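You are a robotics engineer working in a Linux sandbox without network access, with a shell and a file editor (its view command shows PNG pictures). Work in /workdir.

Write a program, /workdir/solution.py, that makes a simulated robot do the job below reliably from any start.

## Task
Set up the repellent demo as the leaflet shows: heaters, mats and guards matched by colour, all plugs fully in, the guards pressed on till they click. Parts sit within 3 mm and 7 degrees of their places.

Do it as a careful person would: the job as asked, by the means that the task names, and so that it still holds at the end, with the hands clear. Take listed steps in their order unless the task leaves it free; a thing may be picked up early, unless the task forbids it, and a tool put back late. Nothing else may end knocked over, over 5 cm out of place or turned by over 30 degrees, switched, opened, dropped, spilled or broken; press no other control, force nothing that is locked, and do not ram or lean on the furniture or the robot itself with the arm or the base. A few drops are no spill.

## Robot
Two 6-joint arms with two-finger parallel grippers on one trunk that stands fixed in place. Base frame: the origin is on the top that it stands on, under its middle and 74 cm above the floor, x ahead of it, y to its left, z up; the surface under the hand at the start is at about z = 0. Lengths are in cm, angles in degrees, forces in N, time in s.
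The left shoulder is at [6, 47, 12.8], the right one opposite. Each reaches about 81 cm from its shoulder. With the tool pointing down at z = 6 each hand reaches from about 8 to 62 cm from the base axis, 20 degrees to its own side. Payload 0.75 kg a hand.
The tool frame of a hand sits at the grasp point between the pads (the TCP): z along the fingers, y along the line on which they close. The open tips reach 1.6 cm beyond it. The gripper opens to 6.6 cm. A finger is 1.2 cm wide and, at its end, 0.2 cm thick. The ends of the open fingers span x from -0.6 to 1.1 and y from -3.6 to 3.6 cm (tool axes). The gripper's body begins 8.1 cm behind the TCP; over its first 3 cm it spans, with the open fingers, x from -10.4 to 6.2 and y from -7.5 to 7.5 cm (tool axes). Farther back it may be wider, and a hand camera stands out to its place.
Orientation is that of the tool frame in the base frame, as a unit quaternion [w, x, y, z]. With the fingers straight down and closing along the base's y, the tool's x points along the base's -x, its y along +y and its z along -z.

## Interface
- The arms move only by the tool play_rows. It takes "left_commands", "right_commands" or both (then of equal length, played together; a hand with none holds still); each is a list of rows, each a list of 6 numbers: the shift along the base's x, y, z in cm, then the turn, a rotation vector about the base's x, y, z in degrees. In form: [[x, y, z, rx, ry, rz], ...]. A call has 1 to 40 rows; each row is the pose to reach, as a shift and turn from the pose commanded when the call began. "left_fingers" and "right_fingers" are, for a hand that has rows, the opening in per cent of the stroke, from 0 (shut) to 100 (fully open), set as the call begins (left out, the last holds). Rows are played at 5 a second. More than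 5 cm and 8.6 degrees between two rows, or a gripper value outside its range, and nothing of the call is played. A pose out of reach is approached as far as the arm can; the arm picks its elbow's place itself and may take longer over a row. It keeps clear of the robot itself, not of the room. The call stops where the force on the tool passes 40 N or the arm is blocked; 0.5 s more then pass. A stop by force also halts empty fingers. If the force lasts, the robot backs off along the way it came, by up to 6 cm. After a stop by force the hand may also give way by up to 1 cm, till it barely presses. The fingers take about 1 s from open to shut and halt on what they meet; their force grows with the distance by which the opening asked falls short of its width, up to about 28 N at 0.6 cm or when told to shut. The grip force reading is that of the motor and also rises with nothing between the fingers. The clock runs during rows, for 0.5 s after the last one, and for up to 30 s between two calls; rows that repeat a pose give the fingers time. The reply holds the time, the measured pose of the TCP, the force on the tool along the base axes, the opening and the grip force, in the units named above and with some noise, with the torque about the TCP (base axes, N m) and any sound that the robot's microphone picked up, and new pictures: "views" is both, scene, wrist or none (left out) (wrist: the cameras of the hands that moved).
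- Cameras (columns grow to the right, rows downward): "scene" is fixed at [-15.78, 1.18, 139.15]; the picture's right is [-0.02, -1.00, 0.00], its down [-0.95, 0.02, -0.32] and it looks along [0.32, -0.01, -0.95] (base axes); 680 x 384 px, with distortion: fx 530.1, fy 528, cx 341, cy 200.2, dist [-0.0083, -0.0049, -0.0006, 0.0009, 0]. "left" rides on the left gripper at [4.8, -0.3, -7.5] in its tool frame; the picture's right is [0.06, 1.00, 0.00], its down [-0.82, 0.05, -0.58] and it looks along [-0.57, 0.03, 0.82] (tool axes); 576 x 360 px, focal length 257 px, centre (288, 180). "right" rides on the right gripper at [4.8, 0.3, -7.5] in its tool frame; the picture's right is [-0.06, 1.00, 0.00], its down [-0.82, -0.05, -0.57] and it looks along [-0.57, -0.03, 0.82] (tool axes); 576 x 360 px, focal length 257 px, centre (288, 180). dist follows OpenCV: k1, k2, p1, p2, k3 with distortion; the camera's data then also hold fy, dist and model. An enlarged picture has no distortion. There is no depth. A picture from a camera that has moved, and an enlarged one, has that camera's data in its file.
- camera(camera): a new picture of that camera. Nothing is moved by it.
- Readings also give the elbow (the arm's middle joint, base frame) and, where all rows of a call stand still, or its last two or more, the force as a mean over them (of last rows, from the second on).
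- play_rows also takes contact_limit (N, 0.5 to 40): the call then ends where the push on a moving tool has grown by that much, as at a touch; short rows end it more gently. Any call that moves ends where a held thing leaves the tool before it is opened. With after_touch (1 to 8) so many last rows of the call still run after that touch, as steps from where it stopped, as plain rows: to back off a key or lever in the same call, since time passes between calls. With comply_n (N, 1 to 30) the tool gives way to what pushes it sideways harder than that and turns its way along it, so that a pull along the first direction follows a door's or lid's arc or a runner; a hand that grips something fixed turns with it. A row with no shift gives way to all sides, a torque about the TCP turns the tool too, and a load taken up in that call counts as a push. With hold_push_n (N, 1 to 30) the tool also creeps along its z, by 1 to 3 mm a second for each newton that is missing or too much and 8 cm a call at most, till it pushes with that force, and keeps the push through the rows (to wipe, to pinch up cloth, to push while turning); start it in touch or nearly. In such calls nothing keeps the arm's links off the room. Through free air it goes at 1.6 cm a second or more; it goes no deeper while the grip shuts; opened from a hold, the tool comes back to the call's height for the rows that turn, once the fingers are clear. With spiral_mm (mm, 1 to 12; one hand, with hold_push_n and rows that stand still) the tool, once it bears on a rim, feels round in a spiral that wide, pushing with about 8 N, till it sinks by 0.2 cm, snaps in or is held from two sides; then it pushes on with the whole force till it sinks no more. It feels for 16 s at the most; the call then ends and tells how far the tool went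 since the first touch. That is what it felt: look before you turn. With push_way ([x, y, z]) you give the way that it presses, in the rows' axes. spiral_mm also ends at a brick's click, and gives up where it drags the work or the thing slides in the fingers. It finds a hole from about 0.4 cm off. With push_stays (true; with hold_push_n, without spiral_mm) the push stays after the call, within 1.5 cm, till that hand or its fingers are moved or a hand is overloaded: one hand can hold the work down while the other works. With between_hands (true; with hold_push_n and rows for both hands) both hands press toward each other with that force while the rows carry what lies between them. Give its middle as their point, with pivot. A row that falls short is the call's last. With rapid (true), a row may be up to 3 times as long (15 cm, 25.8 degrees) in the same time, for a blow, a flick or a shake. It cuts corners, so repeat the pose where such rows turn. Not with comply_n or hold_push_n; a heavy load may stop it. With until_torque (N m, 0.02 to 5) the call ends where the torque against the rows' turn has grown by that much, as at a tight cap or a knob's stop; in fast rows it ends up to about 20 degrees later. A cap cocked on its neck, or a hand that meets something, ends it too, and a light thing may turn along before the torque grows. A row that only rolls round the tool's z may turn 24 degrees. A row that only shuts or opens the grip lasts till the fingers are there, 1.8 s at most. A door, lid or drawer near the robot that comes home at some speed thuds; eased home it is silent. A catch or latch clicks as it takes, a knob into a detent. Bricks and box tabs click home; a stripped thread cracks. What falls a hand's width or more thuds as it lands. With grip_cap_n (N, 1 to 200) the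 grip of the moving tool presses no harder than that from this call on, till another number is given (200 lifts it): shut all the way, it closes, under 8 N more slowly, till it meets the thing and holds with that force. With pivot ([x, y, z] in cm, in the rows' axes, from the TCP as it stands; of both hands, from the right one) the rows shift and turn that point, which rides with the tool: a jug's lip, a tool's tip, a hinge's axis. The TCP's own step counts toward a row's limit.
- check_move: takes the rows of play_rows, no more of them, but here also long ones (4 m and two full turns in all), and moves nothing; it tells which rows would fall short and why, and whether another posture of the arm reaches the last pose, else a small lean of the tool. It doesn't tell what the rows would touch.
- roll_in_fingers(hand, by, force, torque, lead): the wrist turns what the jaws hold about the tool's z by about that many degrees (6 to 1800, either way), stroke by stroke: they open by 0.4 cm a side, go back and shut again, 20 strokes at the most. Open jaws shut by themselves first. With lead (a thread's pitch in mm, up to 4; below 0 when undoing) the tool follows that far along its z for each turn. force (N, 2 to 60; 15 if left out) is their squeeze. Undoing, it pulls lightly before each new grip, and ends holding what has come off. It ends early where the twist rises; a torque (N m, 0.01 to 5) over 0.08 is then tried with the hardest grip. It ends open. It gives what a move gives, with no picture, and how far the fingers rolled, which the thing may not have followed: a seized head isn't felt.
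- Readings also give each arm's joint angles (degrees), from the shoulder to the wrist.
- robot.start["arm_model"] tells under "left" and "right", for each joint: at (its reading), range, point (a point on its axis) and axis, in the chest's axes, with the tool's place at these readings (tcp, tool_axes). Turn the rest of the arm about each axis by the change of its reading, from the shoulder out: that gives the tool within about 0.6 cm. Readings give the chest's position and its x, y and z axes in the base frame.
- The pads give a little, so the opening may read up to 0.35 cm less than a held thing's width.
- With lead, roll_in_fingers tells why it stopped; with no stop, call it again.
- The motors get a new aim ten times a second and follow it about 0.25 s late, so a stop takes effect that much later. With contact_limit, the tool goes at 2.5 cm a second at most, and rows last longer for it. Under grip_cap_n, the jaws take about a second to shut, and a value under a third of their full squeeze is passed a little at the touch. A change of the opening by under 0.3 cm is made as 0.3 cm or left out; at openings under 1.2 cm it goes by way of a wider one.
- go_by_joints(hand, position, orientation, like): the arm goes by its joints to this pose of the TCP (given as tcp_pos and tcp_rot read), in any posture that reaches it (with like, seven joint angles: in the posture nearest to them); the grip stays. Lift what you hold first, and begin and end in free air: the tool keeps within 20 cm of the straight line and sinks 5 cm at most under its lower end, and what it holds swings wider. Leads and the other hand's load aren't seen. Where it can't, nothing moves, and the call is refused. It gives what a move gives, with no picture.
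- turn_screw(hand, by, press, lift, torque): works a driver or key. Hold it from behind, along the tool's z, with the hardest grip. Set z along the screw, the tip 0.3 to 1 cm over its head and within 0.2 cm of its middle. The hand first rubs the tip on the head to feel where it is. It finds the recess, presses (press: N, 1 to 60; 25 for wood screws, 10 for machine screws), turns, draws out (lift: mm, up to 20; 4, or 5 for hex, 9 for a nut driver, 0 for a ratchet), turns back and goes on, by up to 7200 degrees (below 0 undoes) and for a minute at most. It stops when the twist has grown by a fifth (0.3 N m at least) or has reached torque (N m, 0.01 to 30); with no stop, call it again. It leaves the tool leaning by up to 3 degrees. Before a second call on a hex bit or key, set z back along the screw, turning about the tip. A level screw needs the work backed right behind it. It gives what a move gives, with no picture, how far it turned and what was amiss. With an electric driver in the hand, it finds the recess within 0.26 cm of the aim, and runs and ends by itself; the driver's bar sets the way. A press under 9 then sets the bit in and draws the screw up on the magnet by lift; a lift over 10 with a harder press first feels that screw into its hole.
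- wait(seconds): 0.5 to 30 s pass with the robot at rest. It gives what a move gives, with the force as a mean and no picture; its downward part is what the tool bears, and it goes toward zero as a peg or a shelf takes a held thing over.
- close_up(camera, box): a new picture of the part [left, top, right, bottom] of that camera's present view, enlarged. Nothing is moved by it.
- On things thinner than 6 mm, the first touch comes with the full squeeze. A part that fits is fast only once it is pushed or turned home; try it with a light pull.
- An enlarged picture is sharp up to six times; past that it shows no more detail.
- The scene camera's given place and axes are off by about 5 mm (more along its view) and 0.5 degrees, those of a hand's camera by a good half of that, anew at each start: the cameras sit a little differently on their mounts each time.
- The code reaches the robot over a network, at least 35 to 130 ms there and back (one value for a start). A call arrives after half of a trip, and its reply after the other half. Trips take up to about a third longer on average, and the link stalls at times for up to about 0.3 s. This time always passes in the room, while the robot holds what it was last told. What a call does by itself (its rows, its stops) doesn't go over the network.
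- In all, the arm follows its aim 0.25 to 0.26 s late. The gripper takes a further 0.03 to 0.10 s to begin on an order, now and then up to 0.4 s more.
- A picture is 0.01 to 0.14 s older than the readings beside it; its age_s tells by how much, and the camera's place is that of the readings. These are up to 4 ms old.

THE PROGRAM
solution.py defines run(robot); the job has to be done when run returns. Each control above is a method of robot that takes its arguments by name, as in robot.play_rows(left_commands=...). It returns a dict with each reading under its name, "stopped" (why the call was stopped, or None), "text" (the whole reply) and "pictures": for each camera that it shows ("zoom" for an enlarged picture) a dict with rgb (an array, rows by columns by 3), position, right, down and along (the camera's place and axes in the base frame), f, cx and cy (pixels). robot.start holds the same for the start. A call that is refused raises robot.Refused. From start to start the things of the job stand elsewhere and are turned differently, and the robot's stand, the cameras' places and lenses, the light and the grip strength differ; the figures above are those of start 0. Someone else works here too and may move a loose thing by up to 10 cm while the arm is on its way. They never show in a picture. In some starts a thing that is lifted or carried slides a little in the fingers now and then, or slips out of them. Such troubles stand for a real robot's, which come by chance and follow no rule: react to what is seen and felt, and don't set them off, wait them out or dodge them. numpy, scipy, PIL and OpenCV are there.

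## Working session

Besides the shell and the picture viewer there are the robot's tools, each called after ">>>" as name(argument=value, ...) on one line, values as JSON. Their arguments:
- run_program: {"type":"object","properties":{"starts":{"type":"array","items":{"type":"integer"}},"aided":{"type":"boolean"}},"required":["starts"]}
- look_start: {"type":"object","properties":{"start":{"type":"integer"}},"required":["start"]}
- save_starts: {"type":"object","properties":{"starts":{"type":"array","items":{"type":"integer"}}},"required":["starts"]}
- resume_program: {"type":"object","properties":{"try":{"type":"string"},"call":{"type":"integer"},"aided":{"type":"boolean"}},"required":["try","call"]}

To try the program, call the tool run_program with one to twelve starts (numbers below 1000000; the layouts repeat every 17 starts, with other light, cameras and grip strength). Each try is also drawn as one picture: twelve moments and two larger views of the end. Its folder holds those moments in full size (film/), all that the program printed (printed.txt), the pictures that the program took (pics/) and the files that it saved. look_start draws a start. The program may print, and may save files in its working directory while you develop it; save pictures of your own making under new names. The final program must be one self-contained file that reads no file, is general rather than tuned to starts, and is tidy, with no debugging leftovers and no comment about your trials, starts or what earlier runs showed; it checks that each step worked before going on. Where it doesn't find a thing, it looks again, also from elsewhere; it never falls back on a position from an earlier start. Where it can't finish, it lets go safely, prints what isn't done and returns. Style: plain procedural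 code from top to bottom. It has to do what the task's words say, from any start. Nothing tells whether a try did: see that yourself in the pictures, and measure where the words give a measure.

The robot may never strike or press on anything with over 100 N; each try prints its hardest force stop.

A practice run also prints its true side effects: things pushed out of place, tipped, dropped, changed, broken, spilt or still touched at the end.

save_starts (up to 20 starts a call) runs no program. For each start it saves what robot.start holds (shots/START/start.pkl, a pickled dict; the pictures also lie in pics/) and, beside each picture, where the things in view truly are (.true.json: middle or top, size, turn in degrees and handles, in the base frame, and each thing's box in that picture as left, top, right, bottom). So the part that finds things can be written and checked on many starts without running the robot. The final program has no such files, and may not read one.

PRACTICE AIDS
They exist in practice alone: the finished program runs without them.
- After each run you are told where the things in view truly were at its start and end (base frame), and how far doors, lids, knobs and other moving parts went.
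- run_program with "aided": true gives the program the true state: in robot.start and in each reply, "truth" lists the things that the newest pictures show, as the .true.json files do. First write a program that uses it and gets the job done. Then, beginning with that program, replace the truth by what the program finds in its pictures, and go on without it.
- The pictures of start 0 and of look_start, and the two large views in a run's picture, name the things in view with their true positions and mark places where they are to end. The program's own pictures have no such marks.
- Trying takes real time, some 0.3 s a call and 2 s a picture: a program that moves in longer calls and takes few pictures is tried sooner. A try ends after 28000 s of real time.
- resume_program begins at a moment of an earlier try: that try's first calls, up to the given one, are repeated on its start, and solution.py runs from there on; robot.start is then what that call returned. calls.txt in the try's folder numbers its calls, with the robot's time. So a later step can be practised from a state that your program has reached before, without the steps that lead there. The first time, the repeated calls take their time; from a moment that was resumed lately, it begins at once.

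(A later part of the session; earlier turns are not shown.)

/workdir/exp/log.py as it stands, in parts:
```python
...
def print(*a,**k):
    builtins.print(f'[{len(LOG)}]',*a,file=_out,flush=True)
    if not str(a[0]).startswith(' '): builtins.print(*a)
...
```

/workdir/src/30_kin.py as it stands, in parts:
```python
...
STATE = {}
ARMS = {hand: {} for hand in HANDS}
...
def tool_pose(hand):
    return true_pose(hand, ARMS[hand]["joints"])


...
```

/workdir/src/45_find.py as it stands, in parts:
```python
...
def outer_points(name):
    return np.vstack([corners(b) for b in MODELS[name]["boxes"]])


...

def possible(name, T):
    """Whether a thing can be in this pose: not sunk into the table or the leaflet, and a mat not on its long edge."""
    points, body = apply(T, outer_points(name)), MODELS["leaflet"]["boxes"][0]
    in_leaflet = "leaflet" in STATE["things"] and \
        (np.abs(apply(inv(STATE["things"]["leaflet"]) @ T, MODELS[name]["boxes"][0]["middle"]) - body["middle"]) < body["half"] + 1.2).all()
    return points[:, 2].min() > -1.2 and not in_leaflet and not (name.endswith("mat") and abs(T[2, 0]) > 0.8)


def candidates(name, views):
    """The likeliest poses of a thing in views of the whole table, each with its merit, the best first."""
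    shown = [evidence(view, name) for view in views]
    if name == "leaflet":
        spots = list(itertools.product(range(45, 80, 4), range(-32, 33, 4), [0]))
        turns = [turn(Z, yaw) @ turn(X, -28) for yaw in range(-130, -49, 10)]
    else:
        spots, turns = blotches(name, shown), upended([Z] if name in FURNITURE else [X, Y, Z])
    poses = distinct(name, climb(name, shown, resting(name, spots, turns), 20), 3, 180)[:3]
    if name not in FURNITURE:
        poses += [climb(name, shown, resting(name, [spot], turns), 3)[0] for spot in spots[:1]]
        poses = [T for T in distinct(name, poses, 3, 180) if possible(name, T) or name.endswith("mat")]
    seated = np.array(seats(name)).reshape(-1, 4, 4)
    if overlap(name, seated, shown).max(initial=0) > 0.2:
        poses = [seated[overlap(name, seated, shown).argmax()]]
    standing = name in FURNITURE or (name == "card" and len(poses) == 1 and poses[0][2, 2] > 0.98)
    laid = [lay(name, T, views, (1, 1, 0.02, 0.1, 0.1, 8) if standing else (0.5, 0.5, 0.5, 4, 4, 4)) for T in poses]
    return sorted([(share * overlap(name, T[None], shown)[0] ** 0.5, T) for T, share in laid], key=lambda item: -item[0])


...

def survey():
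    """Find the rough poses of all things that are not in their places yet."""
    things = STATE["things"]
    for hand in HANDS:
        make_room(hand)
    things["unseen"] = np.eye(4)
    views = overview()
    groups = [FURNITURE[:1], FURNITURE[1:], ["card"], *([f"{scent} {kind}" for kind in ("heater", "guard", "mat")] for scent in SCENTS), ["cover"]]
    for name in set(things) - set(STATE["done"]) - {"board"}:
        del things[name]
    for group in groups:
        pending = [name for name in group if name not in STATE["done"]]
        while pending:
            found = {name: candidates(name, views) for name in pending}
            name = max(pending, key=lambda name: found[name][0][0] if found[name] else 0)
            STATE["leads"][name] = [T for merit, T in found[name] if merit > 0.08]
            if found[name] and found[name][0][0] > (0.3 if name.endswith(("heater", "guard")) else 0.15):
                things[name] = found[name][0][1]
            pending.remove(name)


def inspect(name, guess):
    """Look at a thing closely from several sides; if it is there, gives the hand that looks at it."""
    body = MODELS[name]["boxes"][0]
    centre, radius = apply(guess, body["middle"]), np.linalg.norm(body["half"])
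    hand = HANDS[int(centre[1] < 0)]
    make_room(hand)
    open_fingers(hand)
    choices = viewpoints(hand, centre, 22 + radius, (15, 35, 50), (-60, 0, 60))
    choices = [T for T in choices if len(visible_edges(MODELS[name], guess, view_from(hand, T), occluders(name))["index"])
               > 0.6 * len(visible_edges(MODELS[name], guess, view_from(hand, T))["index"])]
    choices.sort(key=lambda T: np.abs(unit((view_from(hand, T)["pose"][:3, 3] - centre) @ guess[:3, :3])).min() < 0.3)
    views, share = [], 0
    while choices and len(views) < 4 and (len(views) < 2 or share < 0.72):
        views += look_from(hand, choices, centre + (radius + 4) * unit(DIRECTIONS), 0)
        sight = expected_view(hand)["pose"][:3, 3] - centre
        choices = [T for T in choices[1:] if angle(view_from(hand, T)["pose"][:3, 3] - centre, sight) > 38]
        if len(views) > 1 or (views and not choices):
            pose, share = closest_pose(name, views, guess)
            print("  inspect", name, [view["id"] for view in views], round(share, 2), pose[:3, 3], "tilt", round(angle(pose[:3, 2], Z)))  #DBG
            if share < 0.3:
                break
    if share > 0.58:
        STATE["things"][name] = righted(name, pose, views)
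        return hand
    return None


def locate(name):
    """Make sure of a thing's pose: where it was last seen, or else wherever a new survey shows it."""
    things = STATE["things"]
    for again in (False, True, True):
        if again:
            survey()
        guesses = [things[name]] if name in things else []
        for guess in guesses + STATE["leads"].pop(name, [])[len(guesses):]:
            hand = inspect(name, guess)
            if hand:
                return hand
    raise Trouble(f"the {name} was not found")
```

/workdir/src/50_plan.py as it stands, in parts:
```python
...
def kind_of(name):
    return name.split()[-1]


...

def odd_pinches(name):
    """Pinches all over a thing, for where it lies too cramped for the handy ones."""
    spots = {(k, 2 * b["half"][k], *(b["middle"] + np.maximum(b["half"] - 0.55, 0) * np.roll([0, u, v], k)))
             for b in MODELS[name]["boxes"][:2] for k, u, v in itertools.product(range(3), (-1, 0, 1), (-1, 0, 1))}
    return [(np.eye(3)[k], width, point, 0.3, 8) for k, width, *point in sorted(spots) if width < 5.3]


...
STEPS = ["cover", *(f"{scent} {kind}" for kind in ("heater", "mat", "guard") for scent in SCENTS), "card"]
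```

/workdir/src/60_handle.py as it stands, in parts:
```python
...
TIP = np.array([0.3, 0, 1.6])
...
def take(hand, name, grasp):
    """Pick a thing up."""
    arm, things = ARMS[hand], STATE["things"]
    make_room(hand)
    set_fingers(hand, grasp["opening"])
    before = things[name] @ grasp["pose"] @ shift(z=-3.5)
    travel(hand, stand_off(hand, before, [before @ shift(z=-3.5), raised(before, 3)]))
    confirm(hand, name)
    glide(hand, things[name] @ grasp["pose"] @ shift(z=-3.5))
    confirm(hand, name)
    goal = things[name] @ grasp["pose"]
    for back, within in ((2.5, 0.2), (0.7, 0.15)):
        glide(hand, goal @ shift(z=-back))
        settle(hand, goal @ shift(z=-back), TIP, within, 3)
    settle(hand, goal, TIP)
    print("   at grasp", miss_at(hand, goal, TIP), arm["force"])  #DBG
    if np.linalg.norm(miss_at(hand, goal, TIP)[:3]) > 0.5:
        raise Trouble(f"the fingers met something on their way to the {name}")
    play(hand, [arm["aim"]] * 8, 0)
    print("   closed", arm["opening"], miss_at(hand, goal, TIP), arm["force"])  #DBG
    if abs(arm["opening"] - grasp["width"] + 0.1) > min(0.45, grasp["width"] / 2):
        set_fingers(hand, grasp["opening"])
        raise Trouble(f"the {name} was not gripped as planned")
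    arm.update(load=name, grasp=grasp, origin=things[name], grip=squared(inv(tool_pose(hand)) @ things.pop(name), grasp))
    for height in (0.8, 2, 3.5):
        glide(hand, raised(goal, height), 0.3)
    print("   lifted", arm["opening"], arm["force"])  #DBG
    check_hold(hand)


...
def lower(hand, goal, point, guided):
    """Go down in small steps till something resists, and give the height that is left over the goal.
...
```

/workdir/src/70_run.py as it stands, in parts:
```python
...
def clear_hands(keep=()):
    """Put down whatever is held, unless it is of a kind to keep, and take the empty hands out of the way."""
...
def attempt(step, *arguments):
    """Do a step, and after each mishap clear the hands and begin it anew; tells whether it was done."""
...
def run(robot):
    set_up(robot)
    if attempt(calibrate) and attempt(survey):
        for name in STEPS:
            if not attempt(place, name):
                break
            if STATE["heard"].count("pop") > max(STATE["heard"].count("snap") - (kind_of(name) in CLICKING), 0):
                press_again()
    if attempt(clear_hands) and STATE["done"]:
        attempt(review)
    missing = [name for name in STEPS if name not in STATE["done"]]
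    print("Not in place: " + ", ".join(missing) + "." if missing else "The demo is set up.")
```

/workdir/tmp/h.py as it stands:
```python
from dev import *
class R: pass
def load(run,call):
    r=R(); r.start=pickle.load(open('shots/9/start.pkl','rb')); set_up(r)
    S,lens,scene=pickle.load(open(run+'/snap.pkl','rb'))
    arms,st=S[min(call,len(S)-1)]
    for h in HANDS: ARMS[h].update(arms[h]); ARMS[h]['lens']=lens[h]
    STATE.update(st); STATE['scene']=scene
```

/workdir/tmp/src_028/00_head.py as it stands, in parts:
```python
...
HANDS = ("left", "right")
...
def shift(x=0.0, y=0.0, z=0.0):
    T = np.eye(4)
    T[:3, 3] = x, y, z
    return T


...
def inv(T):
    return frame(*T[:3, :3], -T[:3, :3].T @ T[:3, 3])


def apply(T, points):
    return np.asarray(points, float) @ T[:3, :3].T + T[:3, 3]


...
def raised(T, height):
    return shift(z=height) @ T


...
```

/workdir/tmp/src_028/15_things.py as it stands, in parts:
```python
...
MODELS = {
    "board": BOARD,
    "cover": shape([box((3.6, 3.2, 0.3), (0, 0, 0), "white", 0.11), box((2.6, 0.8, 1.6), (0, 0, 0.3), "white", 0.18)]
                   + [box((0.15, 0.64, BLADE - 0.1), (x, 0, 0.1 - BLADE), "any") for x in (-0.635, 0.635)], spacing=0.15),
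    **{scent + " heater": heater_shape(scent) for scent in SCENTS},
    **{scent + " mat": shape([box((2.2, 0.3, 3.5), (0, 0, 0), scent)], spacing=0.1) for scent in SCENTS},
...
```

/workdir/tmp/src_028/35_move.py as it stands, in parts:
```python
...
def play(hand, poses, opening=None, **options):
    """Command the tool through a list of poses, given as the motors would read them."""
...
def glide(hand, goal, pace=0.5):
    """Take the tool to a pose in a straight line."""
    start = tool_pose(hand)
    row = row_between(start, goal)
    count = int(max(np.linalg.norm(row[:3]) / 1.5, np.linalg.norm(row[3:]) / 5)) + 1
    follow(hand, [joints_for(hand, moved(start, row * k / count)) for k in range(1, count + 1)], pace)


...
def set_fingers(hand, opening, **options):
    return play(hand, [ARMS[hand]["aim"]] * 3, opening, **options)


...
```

```bash
cd /workdir && python3 - <<'E'
def sub(f,a,b,n=1):
    s=open(f).read(); assert s.count(a)>=1,(f,a); assert n!=1 or s.count(a)==1,(f,a,s.count(a)); open(f,'w').write(s.replace(a,b))
s=open('src/45_find.py').read()
a=s.index('def possible('); b=s.index('def candidates(')
s=s[:a]+'''def possible(name, T):
    """Whether a thing can be in this pose: not sunk into the table, not in or under the leaflet, and a mat not on its long edge."""
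    if "leaflet" in STATE["things"]:
        along, behind, _ = apply(inv(STATE["things"]["leaflet"]) @ T, MODELS[name]["boxes"][0]["middle"])
        if abs(along) < MODELS["leaflet"]["boxes"][0]["half"][0] + 1.2 and behind > -1.2:
            return False
    return apply(T, outer_points(name))[:, 2].min() > -1.2 and not (name.endswith("mat") and abs(T[2, 0]) > 0.8)


'''+s[b:]
a=s.index('def survey('); b=s.index('def inspect('); c=s.index('def locate(')
s=s[:a]+s[b:c]+s[a:b].rstrip('\n')+'''
    for name in STEPS:
        if name not in things and STATE["leads"].get(name):
            inspect(name, STATE["leads"][name][0])


'''+s[c:]
open('src/45_find.py','w').write(s)
E
sed -n '/^def survey/,$p' src/45_find.py; cat mkresume.py; ls exp; grep -n "" runs/030_start69/calls.txt | sed -n 103,108p | cut -c1-150
```

```text
def survey():
    """Find the rough poses of all things that are not in their places yet."""
    things = STATE["things"]
    for hand in HANDS:
        make_room(hand)
    things["unseen"] = np.eye(4)
    views = overview()
    groups = [FURNITURE[:1], FURNITURE[1:], ["card"], *([f"{scent} {kind}" for kind in ("heater", "guard", "mat")] for scent in SCENTS), ["cover"]]
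    for name in set(things) - set(STATE["done"]) - {"board"}:
        del things[name]
    for group in groups:
        pending = [name for name in group if name not in STATE["done"]]
        while pending:
            found = {name: candidates(name, views) for name in pending}
            name = max(pending, key=lambda name: found[name][0][0] if found[name] else 0)
            STATE["leads"][name] = [T for merit, T in found[name] if merit > 0.08]
            if found[name] and found[name][0][0] > (0.3 if name.endswith(("heater", "guard")) else 0.15):
                things[name] = found[name][0][1]
            pending.remove(name)
    for name in STEPS:
        if name not in things and STATE["leads"].get(name):
            inspect(name, STATE["leads"][name][0])


def locate(name):
    """Make sure of a thing's pose: where it was last seen, or else wherever a new survey shows it."""
    things = STATE["things"]
    for again in (False, True, True):
        if again:
            survey()
        guesses = [things[name]] if name in things else []
        for guess in guesses + STATE["leads"].pop(name, [])[len(guesses):]:
            hand = inspect(name, guess)
            if hand:
                return hand
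    raise Trouble(f"the {name} was not found")
# usage: ./py mkresume.py RUN CALL exp/file.py  -> solution.py that restores the state after that call; file defines resumed(robot)
from dev import *
import base64, zlib, os, subprocess
run,call,exp=sys.argv[1],int(sys.argv[2]),sys.argv[3]
if os.path.exists(run+'/snap.pkl'):
    S,lens,scene=pickle.load(open(run+'/snap.pkl','rb')); arms,st=S[min(call,len(S)-1)]
else:
    class R: pass
    R.start=pickle.load(open('shots/9/start.pkl','rb')); set_up(R)
    V=views(run); d=[v for v in V if v['call']<=call][-1]; assert d['call']==call,d['call']
    lens={}
    for h in HANDS:
        v=next(w for w in map(getview,V[5:]) if w['cam']==h and w['focal'][0]<300); lens[h]={k:v[k] for k in('focal','centre','blind')}
    v=next(getview(x) for x in V if 'dist' in x['pic']); scene={k:v[k] for k in('focal','centre','blind')}; scene['pose']=[x for x in V if 'dist' in x['pic']][-1]['pose']
    arms=d['arms']; st=dict(things=d['things'],leads={},clicks=0,done=[n for n in STEPS if n in d['things'] and False])
for h in HANDS: arms[h]['lens']=lens[h]
st['scene']=scene
blob=base64.b64encode(zlib.compress(pickle.dumps((arms,st)))).decode()
open('tmp/res.py','w').write(open(exp).read()+f'''
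def main(robot):
    import base64, zlib, pickle
    arms,st=pickle.loads(zlib.decompress(base64.b64decode("{blob}")))
    for h in HANDS: ARMS[h].update(arms[h])
    STATE.update(st,robot=robot)
    resumed(robot)
''')
subprocess.run(['./build','tmp/res.py']); print(st['done'])
base0.py
board.py
e1.py
e10.py
e11.py
e12.py
e13.py
e14.py
e2.py
e3.py
e4.py
e5.py
e6.py
e7.py
e8.py
e9.py
err.py
err2.py
fing.py
fing2.py
lag.py
log.py
none.py
parts.py
press.py
r1.py
r2.py
replay.py
self.py
103:103 281.5 s wait
104:104 281.6 s close_up
105:105 283.4 s play_rows
106:106 289.0 s play_rows
107:107 291.1 s play_rows
108:108 296.0 s play_rows
```

```bash
cd /workdir && cat > exp/r3.py <<'E'

def resumed(robot):
    clear_hands()
    print(attempt(place, "cover"))
    attempt(clear_hands)
E
./py mkresume.py runs/030_start69 104 exp/r3.py
```

```text
1957 solution.py
[]
```

>>> resume_program(try="030_start69", call=104)

```text
start 69: the program ran to its end; ended at 652 s after 198 calls; force stops 0; side effects: none; picture: runs/031_start69/film.png
truly, at the start (base frame, cm): lemon repellent mat middle [31.3, -26.0, 3.3], turned -128.0 degrees; iris repellent mat middle [38.1, -17.4, 3.3], turned -128.0 degrees; rose repellent mat middle [34.7, -21.7, 3.3], turned -128.0 degrees; scent card middle [39.7, -25.6, 6.7], turned -128.0 degrees; lemon heater middle [20.1, 25.7, 2.2], turned 68.0 degrees; lemon guard middle [10.6, -10.8, 0.9], turned 145.0 degrees; iris heater middle [47.1, 43.8, 2.2], turned 68.0 degrees; iris guard middle [11.5, -27.9, 0.9], turned 102.0 degrees; rose heater middle [25.3, 50.4, 2.2], turned 82.0 degrees; rose guard middle [16.7, -5.3, 0.9], turned -170.0 degrees; socket cover middle [26.8, 12.2, 2.6], turned 97.0 degrees; plug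 holder middle [32.0, 40.0, 1.2], turned -90.0 degrees; mat holder middle [36.9, -23.5, 1.3], turned -128.0 degrees; leaflet middle [65.6, 9.2, 13.3], turned -98.0 degrees
truly, at the end (base frame, cm): lemon repellent mat middle [31.3, -26.0, 3.3], turned -128.0 degrees; iris repellent mat middle [38.1, -17.4, 3.3], turned -128.0 degrees; rose repellent mat middle [34.7, -21.7, 3.3], turned -128.0 degrees; scent card middle [39.7, -25.6, 6.7], turned -128.0 degrees; lemon heater middle [20.1, 25.7, 2.2], turned 68.0 degrees; lemon guard middle [10.6, -10.8, 0.9], turned 145.0 degrees; iris heater middle [47.1, 43.8, 2.2], turned 68.0 degrees; iris guard middle [11.5, -27.9, 0.9], turned 102.0 degrees; rose heater middle [25.3, 50.4, 2.2], turned 82.0 degrees; rose guard middle [16.7, -5.3, 0.9], turned -170.0 degrees; socket cover middle [32.0, 6.1, 4.4], turned -90.0 degrees; plug holder middle [32.0, 40.0, 1.2], turned -90.0 degrees
True
```

```bash
cd /workdir && grep -v "lower\|push\|host\|post" runs/031_start69/trace.txt | cut -c1-150
```

```text
[9]   inspect cover [0, 1] 0.37 [27.82 12.36  0.93] tilt 120
[12]   inspect cover [0, 1, 2] 0.36 [27.82 12.32  0.9 ] tilt 120
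[15]   inspect cover [0, 1, 2, 3] 0.36 [27.83 12.27  0.93] tilt 120
[60]   inspect cover [20, 21] 0.7 [26.86 21.34  2.56] tilt 108
[63]   inspect cover [20, 21, 22] 0.68 [26.89 21.28  2.57] tilt 108
[66]   inspect cover [20, 21, 22, 23] 0.68 [26.96 21.25  2.53] tilt 107
[66]  plan cover left width 0.3 tilt 90 final False 14.5 call 66
[71]    confirm 24 0.78 [0.26 0.19 0.38 1.07 0.13 0.55]
[74]    confirm 25 0.75 [-0.   -0.03  0.07 -1.01 -0.18 -0.37]
[85]    at grasp [ 0.02 -0.05  0.03  0.    0.15 -0.04] [-1.1  4.3  4.5]
[86]    closed 0.18 [ 0.06 -0.04  0.21 -0.58 -0.02 -0.04] [-1.8  6.1  0.3]
[89]    lifted 0.18 [ 0.5  0.  -4.9]
[121]   inspect cover [26, 27] 0.82 [11.63 11.91  1.29] tilt 55
[121]  plan cover left width 0.8 tilt 5 final True 2.0 call 121
[125]    confirm 28 0.77 [ 0.3  -0.03 -0.08  0.07  0.44 -0.3 ]
[128]    confirm 29 0.71 [-0.03  0.01  0.03 -0.1  -0.07 -0.27]
[135]    at grasp [ 0.02  0.02  0.05 -0.14  0.04  0.13] [ 1.   3.7 -1.3]
[136]    closed 0.68 [ 0.03  0.07  0.02 -0.14  0.04  0.13] [ 0.3  2.8 -0.6]
[139]    lifted 0.68 [ 1.2  0.9 -4.9]
[150]     held 0.6 182 slid [-0.   -0.06 -0.13 -0.04 -0.06 -0.06] off [ 0.27  0.13  2.51  0.44  0.58 -0.13]
[186]     held 0.61 89 slid [ 0.03 -0.11 -0.15 -0.    0.69 -0.08] off [-0.01  0.05  0.28 -0.56 -0.71  0.32]
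[194] True
```

```bash
cd /workdir && cp -r src tmp/src_031 && python3 - <<'E'
def sub(f,a,b,n=1):
    s=open(f).read(); assert s.count(a)>=1,(f,a); assert n!=1 or s.count(a)==1,(f,a,s.count(a)); open(f,'w').write(s.replace(a,b))
sub('src/50_plan.py','''    """Pinches all over a thing, for where it lies too cramped for the handy ones."""
''','''    """Pinches all over a thing, for where it lies too cramped for the handy ones; for a fallen mat, just over its long edges."""
    if lies_flat(name):
        return [(X, 2.2, (0, aside, 3), 0.3, 8) for aside in (-0.7, 0.7)]
''')
sub('src/50_plan.py','''def odd_pinches(name):''','''def lies_flat(name):
    return kind_of(name) == "mat" and abs(STATE["things"][name][2, 1]) > 0.97


def odd_pinches(name):''')
sub('src/60_handle.py','''    play(hand, [arm["aim"]] * 8, 0)
''','''    if lies_flat(name):
        lower(hand, goal, TIP, -1)
    play(hand, [arm["aim"]] * 8, 0)
''')
E
cat > exp/r4.py <<'E'

def resumed(robot):
    name="iris mat"; hand=[h for h in HANDS if ARMS[h]["load"]][0]
    STATE.setdefault("heard","")
    glide(hand, raised(tool_pose(hand), 3))
    glide(hand, shift(-9,7,0)@tool_pose(hand))
    set_fingers(hand,2); set_fingers(hand,0)
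    clear_hands()
    print(attempt(place, name))
    attempt(clear_hands)
E
grep -A6 "plan iris mat" runs/030_start61/trace.txt | cut -c1-120
```

```text
[530]  plan iris mat right width 0.3 tilt 15 final True 3.8 call 530
[534]    confirm 97 0.99 [-0.12  0.14 -0.14 -0.   -0.   -0.43]
[537]    confirm 98 0.86 [ 0.02 -0.06 -0.04  0.    0.   -0.15]
[547]    at grasp [-0.19 -0.04 -0.07 -0.17  0.58  0.14] [ 2.8  3.8 11.7]
[548]    closed 0.16 [-0.08 -0.03 -0.06 -0.15  0.42  0.16] [ 1.4  2.6 14.9]
[551]    lifted 0.16 [-0.1  0.7 -4.7]
[556]     host 99 0.83 345 [ 0.1  -0.14 -0.1  -0.13 -0.17 -0.08]
```

```bash
cd /workdir && ls -la . src exp tmp | head -150 && cat build && wc -l src/*
```

```text
.:
total 188
drwxr-xr-x 10 agent agent   4096 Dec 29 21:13 .
drwxr-xr-x 22 root  root    4096 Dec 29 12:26 ..
drwxr-xr-x  2 agent agent   4096 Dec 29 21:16 __pycache__
-rwxr-xr-x  1 agent agent    225 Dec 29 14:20 build
-rw-r--r--  1 agent agent   4181 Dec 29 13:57 dev.py
drwxr-xr-x  2 agent agent   4096 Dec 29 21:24 exp
-rw-r--r--  1 agent agent    576 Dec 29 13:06 geo.py
-rw-r--r--  1 agent agent   1466 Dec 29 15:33 mkresume.py
-rw-r--r--  1 agent agent   1434 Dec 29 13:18 mont.py
-rwxr-xr-x  1 agent agent     97 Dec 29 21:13 par
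drwxr-xr-x  2 agent agent   4096 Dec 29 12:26 pics
-rwxr-xr-x  1 agent agent    110 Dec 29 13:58 py
drwxr-xr-x 92 agent agent   4096 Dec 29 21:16 runs
drwxr-xr-x 39 agent agent   4096 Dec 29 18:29 shots
-rw-r--r--  1 agent agent 108029 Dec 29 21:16 solution.py
drwxr-xr-x  2 agent agent   4096 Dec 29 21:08 src
drwxr-xr-x  3 agent agent   4096 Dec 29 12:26 start0
drwxr-xr-x  6 agent agent   4096 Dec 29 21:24 tmp

exp:
total 128
drwxr-xr-x  2 agent agent 4096 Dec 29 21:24 .
drwxr-xr-x 10 agent agent 4096 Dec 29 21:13 ..
-rw-r--r--  1 agent agent 1489 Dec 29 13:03 base0.py
-rw-r--r--  1 agent agent 1904 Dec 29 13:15 board.py
-rw-r--r--  1 agent agent 1121 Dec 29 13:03 e1.py
-rw-r--r--  1 agent agent  203 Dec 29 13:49 e10.py
-rw-r--r--  1 agent agent  891 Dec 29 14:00 e11.py
-rw-r--r--  1 agent agent  275 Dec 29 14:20 e12.py
-rw-r--r--  1 agent agent 1214 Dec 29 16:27 e13.py
-rw-r--r--  1 agent agent 3813 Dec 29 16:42 e14.py
-rw-r--r--  1 agent agent 1643 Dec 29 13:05 e2.py
-rw-r--r--  1 agent agent 1035 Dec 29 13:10 e3.py
-rw-r--r--  1 agent agent 1258 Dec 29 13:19 e4.py
-rw-r--r--  1 agent agent 2774 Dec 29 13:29 e5.py
-rw-r--r--  1 agent agent 1359 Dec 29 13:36 e6.py
-rw-r--r--  1 agent agent 1420 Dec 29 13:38 e7.py
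-rw-r--r--  1 agent agent  864 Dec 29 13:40 e8.py
-rw-r--r--  1 agent agent 1459 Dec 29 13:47 e9.py
-rw-r--r--  1 agent agent 1272 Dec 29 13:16 err.py
-rw-r--r--  1 agent agent 2492 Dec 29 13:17 err2.py
-rw-r--r--  1 agent agent 1491 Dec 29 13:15 fing.py
-rw-r--r--  1 agent agent 1270 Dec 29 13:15 fing2.py
-rw-r--r--  1 agent agent  776 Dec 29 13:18 lag.py
-rw-r--r--  1 agent agent 1486 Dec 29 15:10 log.py
-rw-r--r--  1 agent agent    0 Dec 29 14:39 none.py
-rw-r--r--  1 agent agent 2749 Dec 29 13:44 parts.py
-rw-r--r--  1 agent agent  123 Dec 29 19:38 press.py
-rw-r--r--  1 agent agent  701 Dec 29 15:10 r1.py
-rw-r--r--  1 agent agent  687 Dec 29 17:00 r2.py
-rw-r--r--  1 agent agent   99 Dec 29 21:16 r3.py
-rw-r--r--  1 agent agent  332 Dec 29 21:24 r4.py
-rw-r--r--  1 agent agent  863 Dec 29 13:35 replay.py
-rw-r--r--  1 agent agent 1117 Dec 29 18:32 self.py

src:
total 124
drwxr-xr-x  2 agent agent  4096 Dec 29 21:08 .
drwxr-xr-x 10 agent agent  4096 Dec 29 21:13 ..
-rw-r--r--  1 agent agent  2297 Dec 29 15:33 00_head.py
-rw-r--r--  1 agent agent  2559 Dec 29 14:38 10_models.py
-rw-r--r--  1 agent agent  4203 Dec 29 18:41 15_things.py
-rw-r--r--  1 agent agent 10532 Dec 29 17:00 20_vision.py
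-rw-r--r--  1 agent agent  3896 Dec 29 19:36 30_kin.py
-rw-r--r--  1 agent agent  6202 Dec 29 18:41 33_room.py
-rw-r--r--  1 agent agent  6156 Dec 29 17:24 35_move.py
-rw-r--r--  1 agent agent 11843 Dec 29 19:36 40_look.py
-rw-r--r--  1 agent agent 17867 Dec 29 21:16 45_find.py
-rw-r--r--  1 agent agent  8388 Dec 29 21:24 50_plan.py
-rw-r--r--  1 agent agent 16919 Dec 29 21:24 60_handle.py
-rw-r--r--  1 agent agent  4026 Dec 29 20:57 70_run.py

tmp:
total 9496
drwxr-xr-x  6 agent agent    4096 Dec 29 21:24 .
drwxr-xr-x 10 agent agent    4096 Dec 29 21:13 ..
-rw-r--r--  1 agent agent  407570 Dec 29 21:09 a.png
-rw-r--r--  1 agent agent 1154465 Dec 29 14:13 a0.png
-rw-r--r--  1 agent agent 1091718 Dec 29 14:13 a1.png
-rw-r--r--  1 agent agent 2199949 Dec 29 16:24 b.png
-rw-r--r--  1 agent agent       5 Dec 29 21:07 bad0_0.pkl
-rw-r--r--  1 agent agent       5 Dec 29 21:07 bad0_1.pkl
-rw-r--r--  1 agent agent       5 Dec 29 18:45 bad4_0.pkl
-rw-r--r--  1 agent agent       5 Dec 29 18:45 bad4_1.pkl
-rw-r--r--  1 agent agent       5 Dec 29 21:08 bad9_0.pkl
-rw-r--r--  1 agent agent       5 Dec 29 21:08 bad9_1.pkl
-rw-r--r--  1 agent agent     664 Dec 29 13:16 boardpar.pkl
-rw-r--r--  1 agent agent  101275 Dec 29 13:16 err.pkl
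-rw-r--r--  1 agent agent     329 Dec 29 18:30 h.py
-rw-r--r--  1 agent agent 1761357 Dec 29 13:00 m1.png
-rw-r--r--  1 agent agent 1606339 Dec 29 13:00 m2.png
-rw-r--r--  1 agent agent      10 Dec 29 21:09 o1
-rw-r--r--  1 agent agent       0 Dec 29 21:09 o2
-rw-r--r--  1 agent agent    2733 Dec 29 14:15 poses18.pkl
-rw-r--r--  1 agent agent    2733 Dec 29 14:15 poses19.pkl
-rw-r--r--  1 agent agent    2733 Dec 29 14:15 poses20.pkl
-rw-r--r--  1 agent agent    2733 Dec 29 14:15 poses22.pkl
-rw-r--r--  1 agent agent    2733 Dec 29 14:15 poses23.pkl
-rw-r--r--  1 agent agent    2733 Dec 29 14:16 poses26.pkl
-rw-r--r--  1 agent agent    2733 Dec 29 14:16 poses28.pkl
-rw-r--r--  1 agent agent    2733 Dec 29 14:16 poses31.pkl
-rw-r--r--  1 agent agent    2733 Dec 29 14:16 poses32.pkl
-rw-r--r--  1 agent agent    2733 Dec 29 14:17 poses33.pkl
-rw-r--r--  1 agent agent    2699 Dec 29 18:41 poses42.pkl
-rw-r--r--  1 agent agent    2699 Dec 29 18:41 poses44.pkl
-rw-r--r--  1 agent agent    2699 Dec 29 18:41 poses46.pkl
-rw-r--r--  1 agent agent    2699 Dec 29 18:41 poses47.pkl
-rw-r--r--  1 agent agent    2699 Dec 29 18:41 poses51.pkl
-rw-r--r--  1 agent agent    2699 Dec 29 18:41 poses55.pkl
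-rw-r--r--  1 agent agent    2699 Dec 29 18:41 poses58.pkl
-rw-r--r--  1 agent agent   11957 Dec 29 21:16 res.py
-rw-r--r--  1 agent agent   81612 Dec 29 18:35 self.pkl
drwxr-xr-x  2 agent agent    4096 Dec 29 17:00 src_020
drwxr-xr-x  2 agent agent    4096 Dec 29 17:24 src_024
drwxr-xr-x  2 agent agent    4096 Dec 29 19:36 src_028
drwxr-xr-x  2 agent agent    4096 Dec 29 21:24 src_031
-rw-r--r--  1 agent agent 1007937 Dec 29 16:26 steps.pkl
-rw-r--r--  1 agent agent     546 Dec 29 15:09 stops.py
-rw-r--r--  1 agent agent     463 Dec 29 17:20 t.py
-rw-r--r--  1 agent agent    1093 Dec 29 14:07 t1.py
-rw-r--r--  1 agent agent     412 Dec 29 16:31 t10.py
-rw-r--r--  1 agent agent    1309 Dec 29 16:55 t11.py
-rw-r--r--  1 agent agent     694 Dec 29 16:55 t12.py
-rw-r--r--  1 agent agent     948 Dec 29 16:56 t13.py
-rw-r--r--  1 agent agent    2375 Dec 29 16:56 t14.py
-rw-r--r--  1 agent agent     876 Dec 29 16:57 t15.py
-rw-r--r--  1 agent agent    1055 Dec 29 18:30 t16.py
-rw-r--r--  1 agent agent     408 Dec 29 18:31 t17.py
-rw-r--r--  1 agent agent    1333 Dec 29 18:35 t18.py
-rw-r--r--  1 agent agent    1972 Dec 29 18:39 t19.py
-rw-r--r--  1 agent agent     749 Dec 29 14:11 t2.py
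-rw-r--r--  1 agent agent    1184 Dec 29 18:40 t20.py
-rw-r--r--  1 agent agent    1833 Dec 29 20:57 t21.py
-rw-r--r--  1 agent agent     682 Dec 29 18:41 t22.py
-rw-r--r--  1 agent agent     834 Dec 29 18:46 t23.py
-rw-r--r--  1 agent agent     609 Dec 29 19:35 t24.py
-rw-r--r--  1 agent agent    1342 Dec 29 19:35 t25.py
-rw-r--r--  1 agent agent    1100 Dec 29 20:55 t26.py
-rw-r--r--  1 agent agent     553 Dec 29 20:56 t27.py
-rw-r--r--  1 agent agent    1655 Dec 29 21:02 t28.py
-rw-r--r--  1 agent agent     612 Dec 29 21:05 t29.py
-rw-r--r--  1 agent agent    1305 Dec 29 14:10 t3.py
-rw-r--r--  1 agent agent     674 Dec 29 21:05 t30.py
-rw-r--r--  1 agent agent     467 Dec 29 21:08 t31.py
-rw-r--r--  1 agent agent    1094 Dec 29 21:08 t32.py
-rw-r--r--  1 agent agent     800 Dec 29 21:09 t33.py
-rw-r--r--  1 agent agent     730 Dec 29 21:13 t34.py
#!/bin/bash
# ./build final | ./build [exp file]
if [ "$1" = final ]; then cat src/*.py | grep -v '#DBG' > solution.py; else cat src/*.py $1 exp/log.py > solution.py; fi
python3 -m py_compile solution.py && wc -l solution.py
  100 src/00_head.py
   47 src/10_models.py
   71 src/15_things.py
  202 src/20_vision.py
   99 src/30_kin.py
  126 src/33_room.py
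  150 src/35_move.py
  218 src/40_look.py
  328 src/45_find.py
  156 src/50_plan.py
  340 src/60_handle.py
   91 src/70_run.py
 1928 total
```

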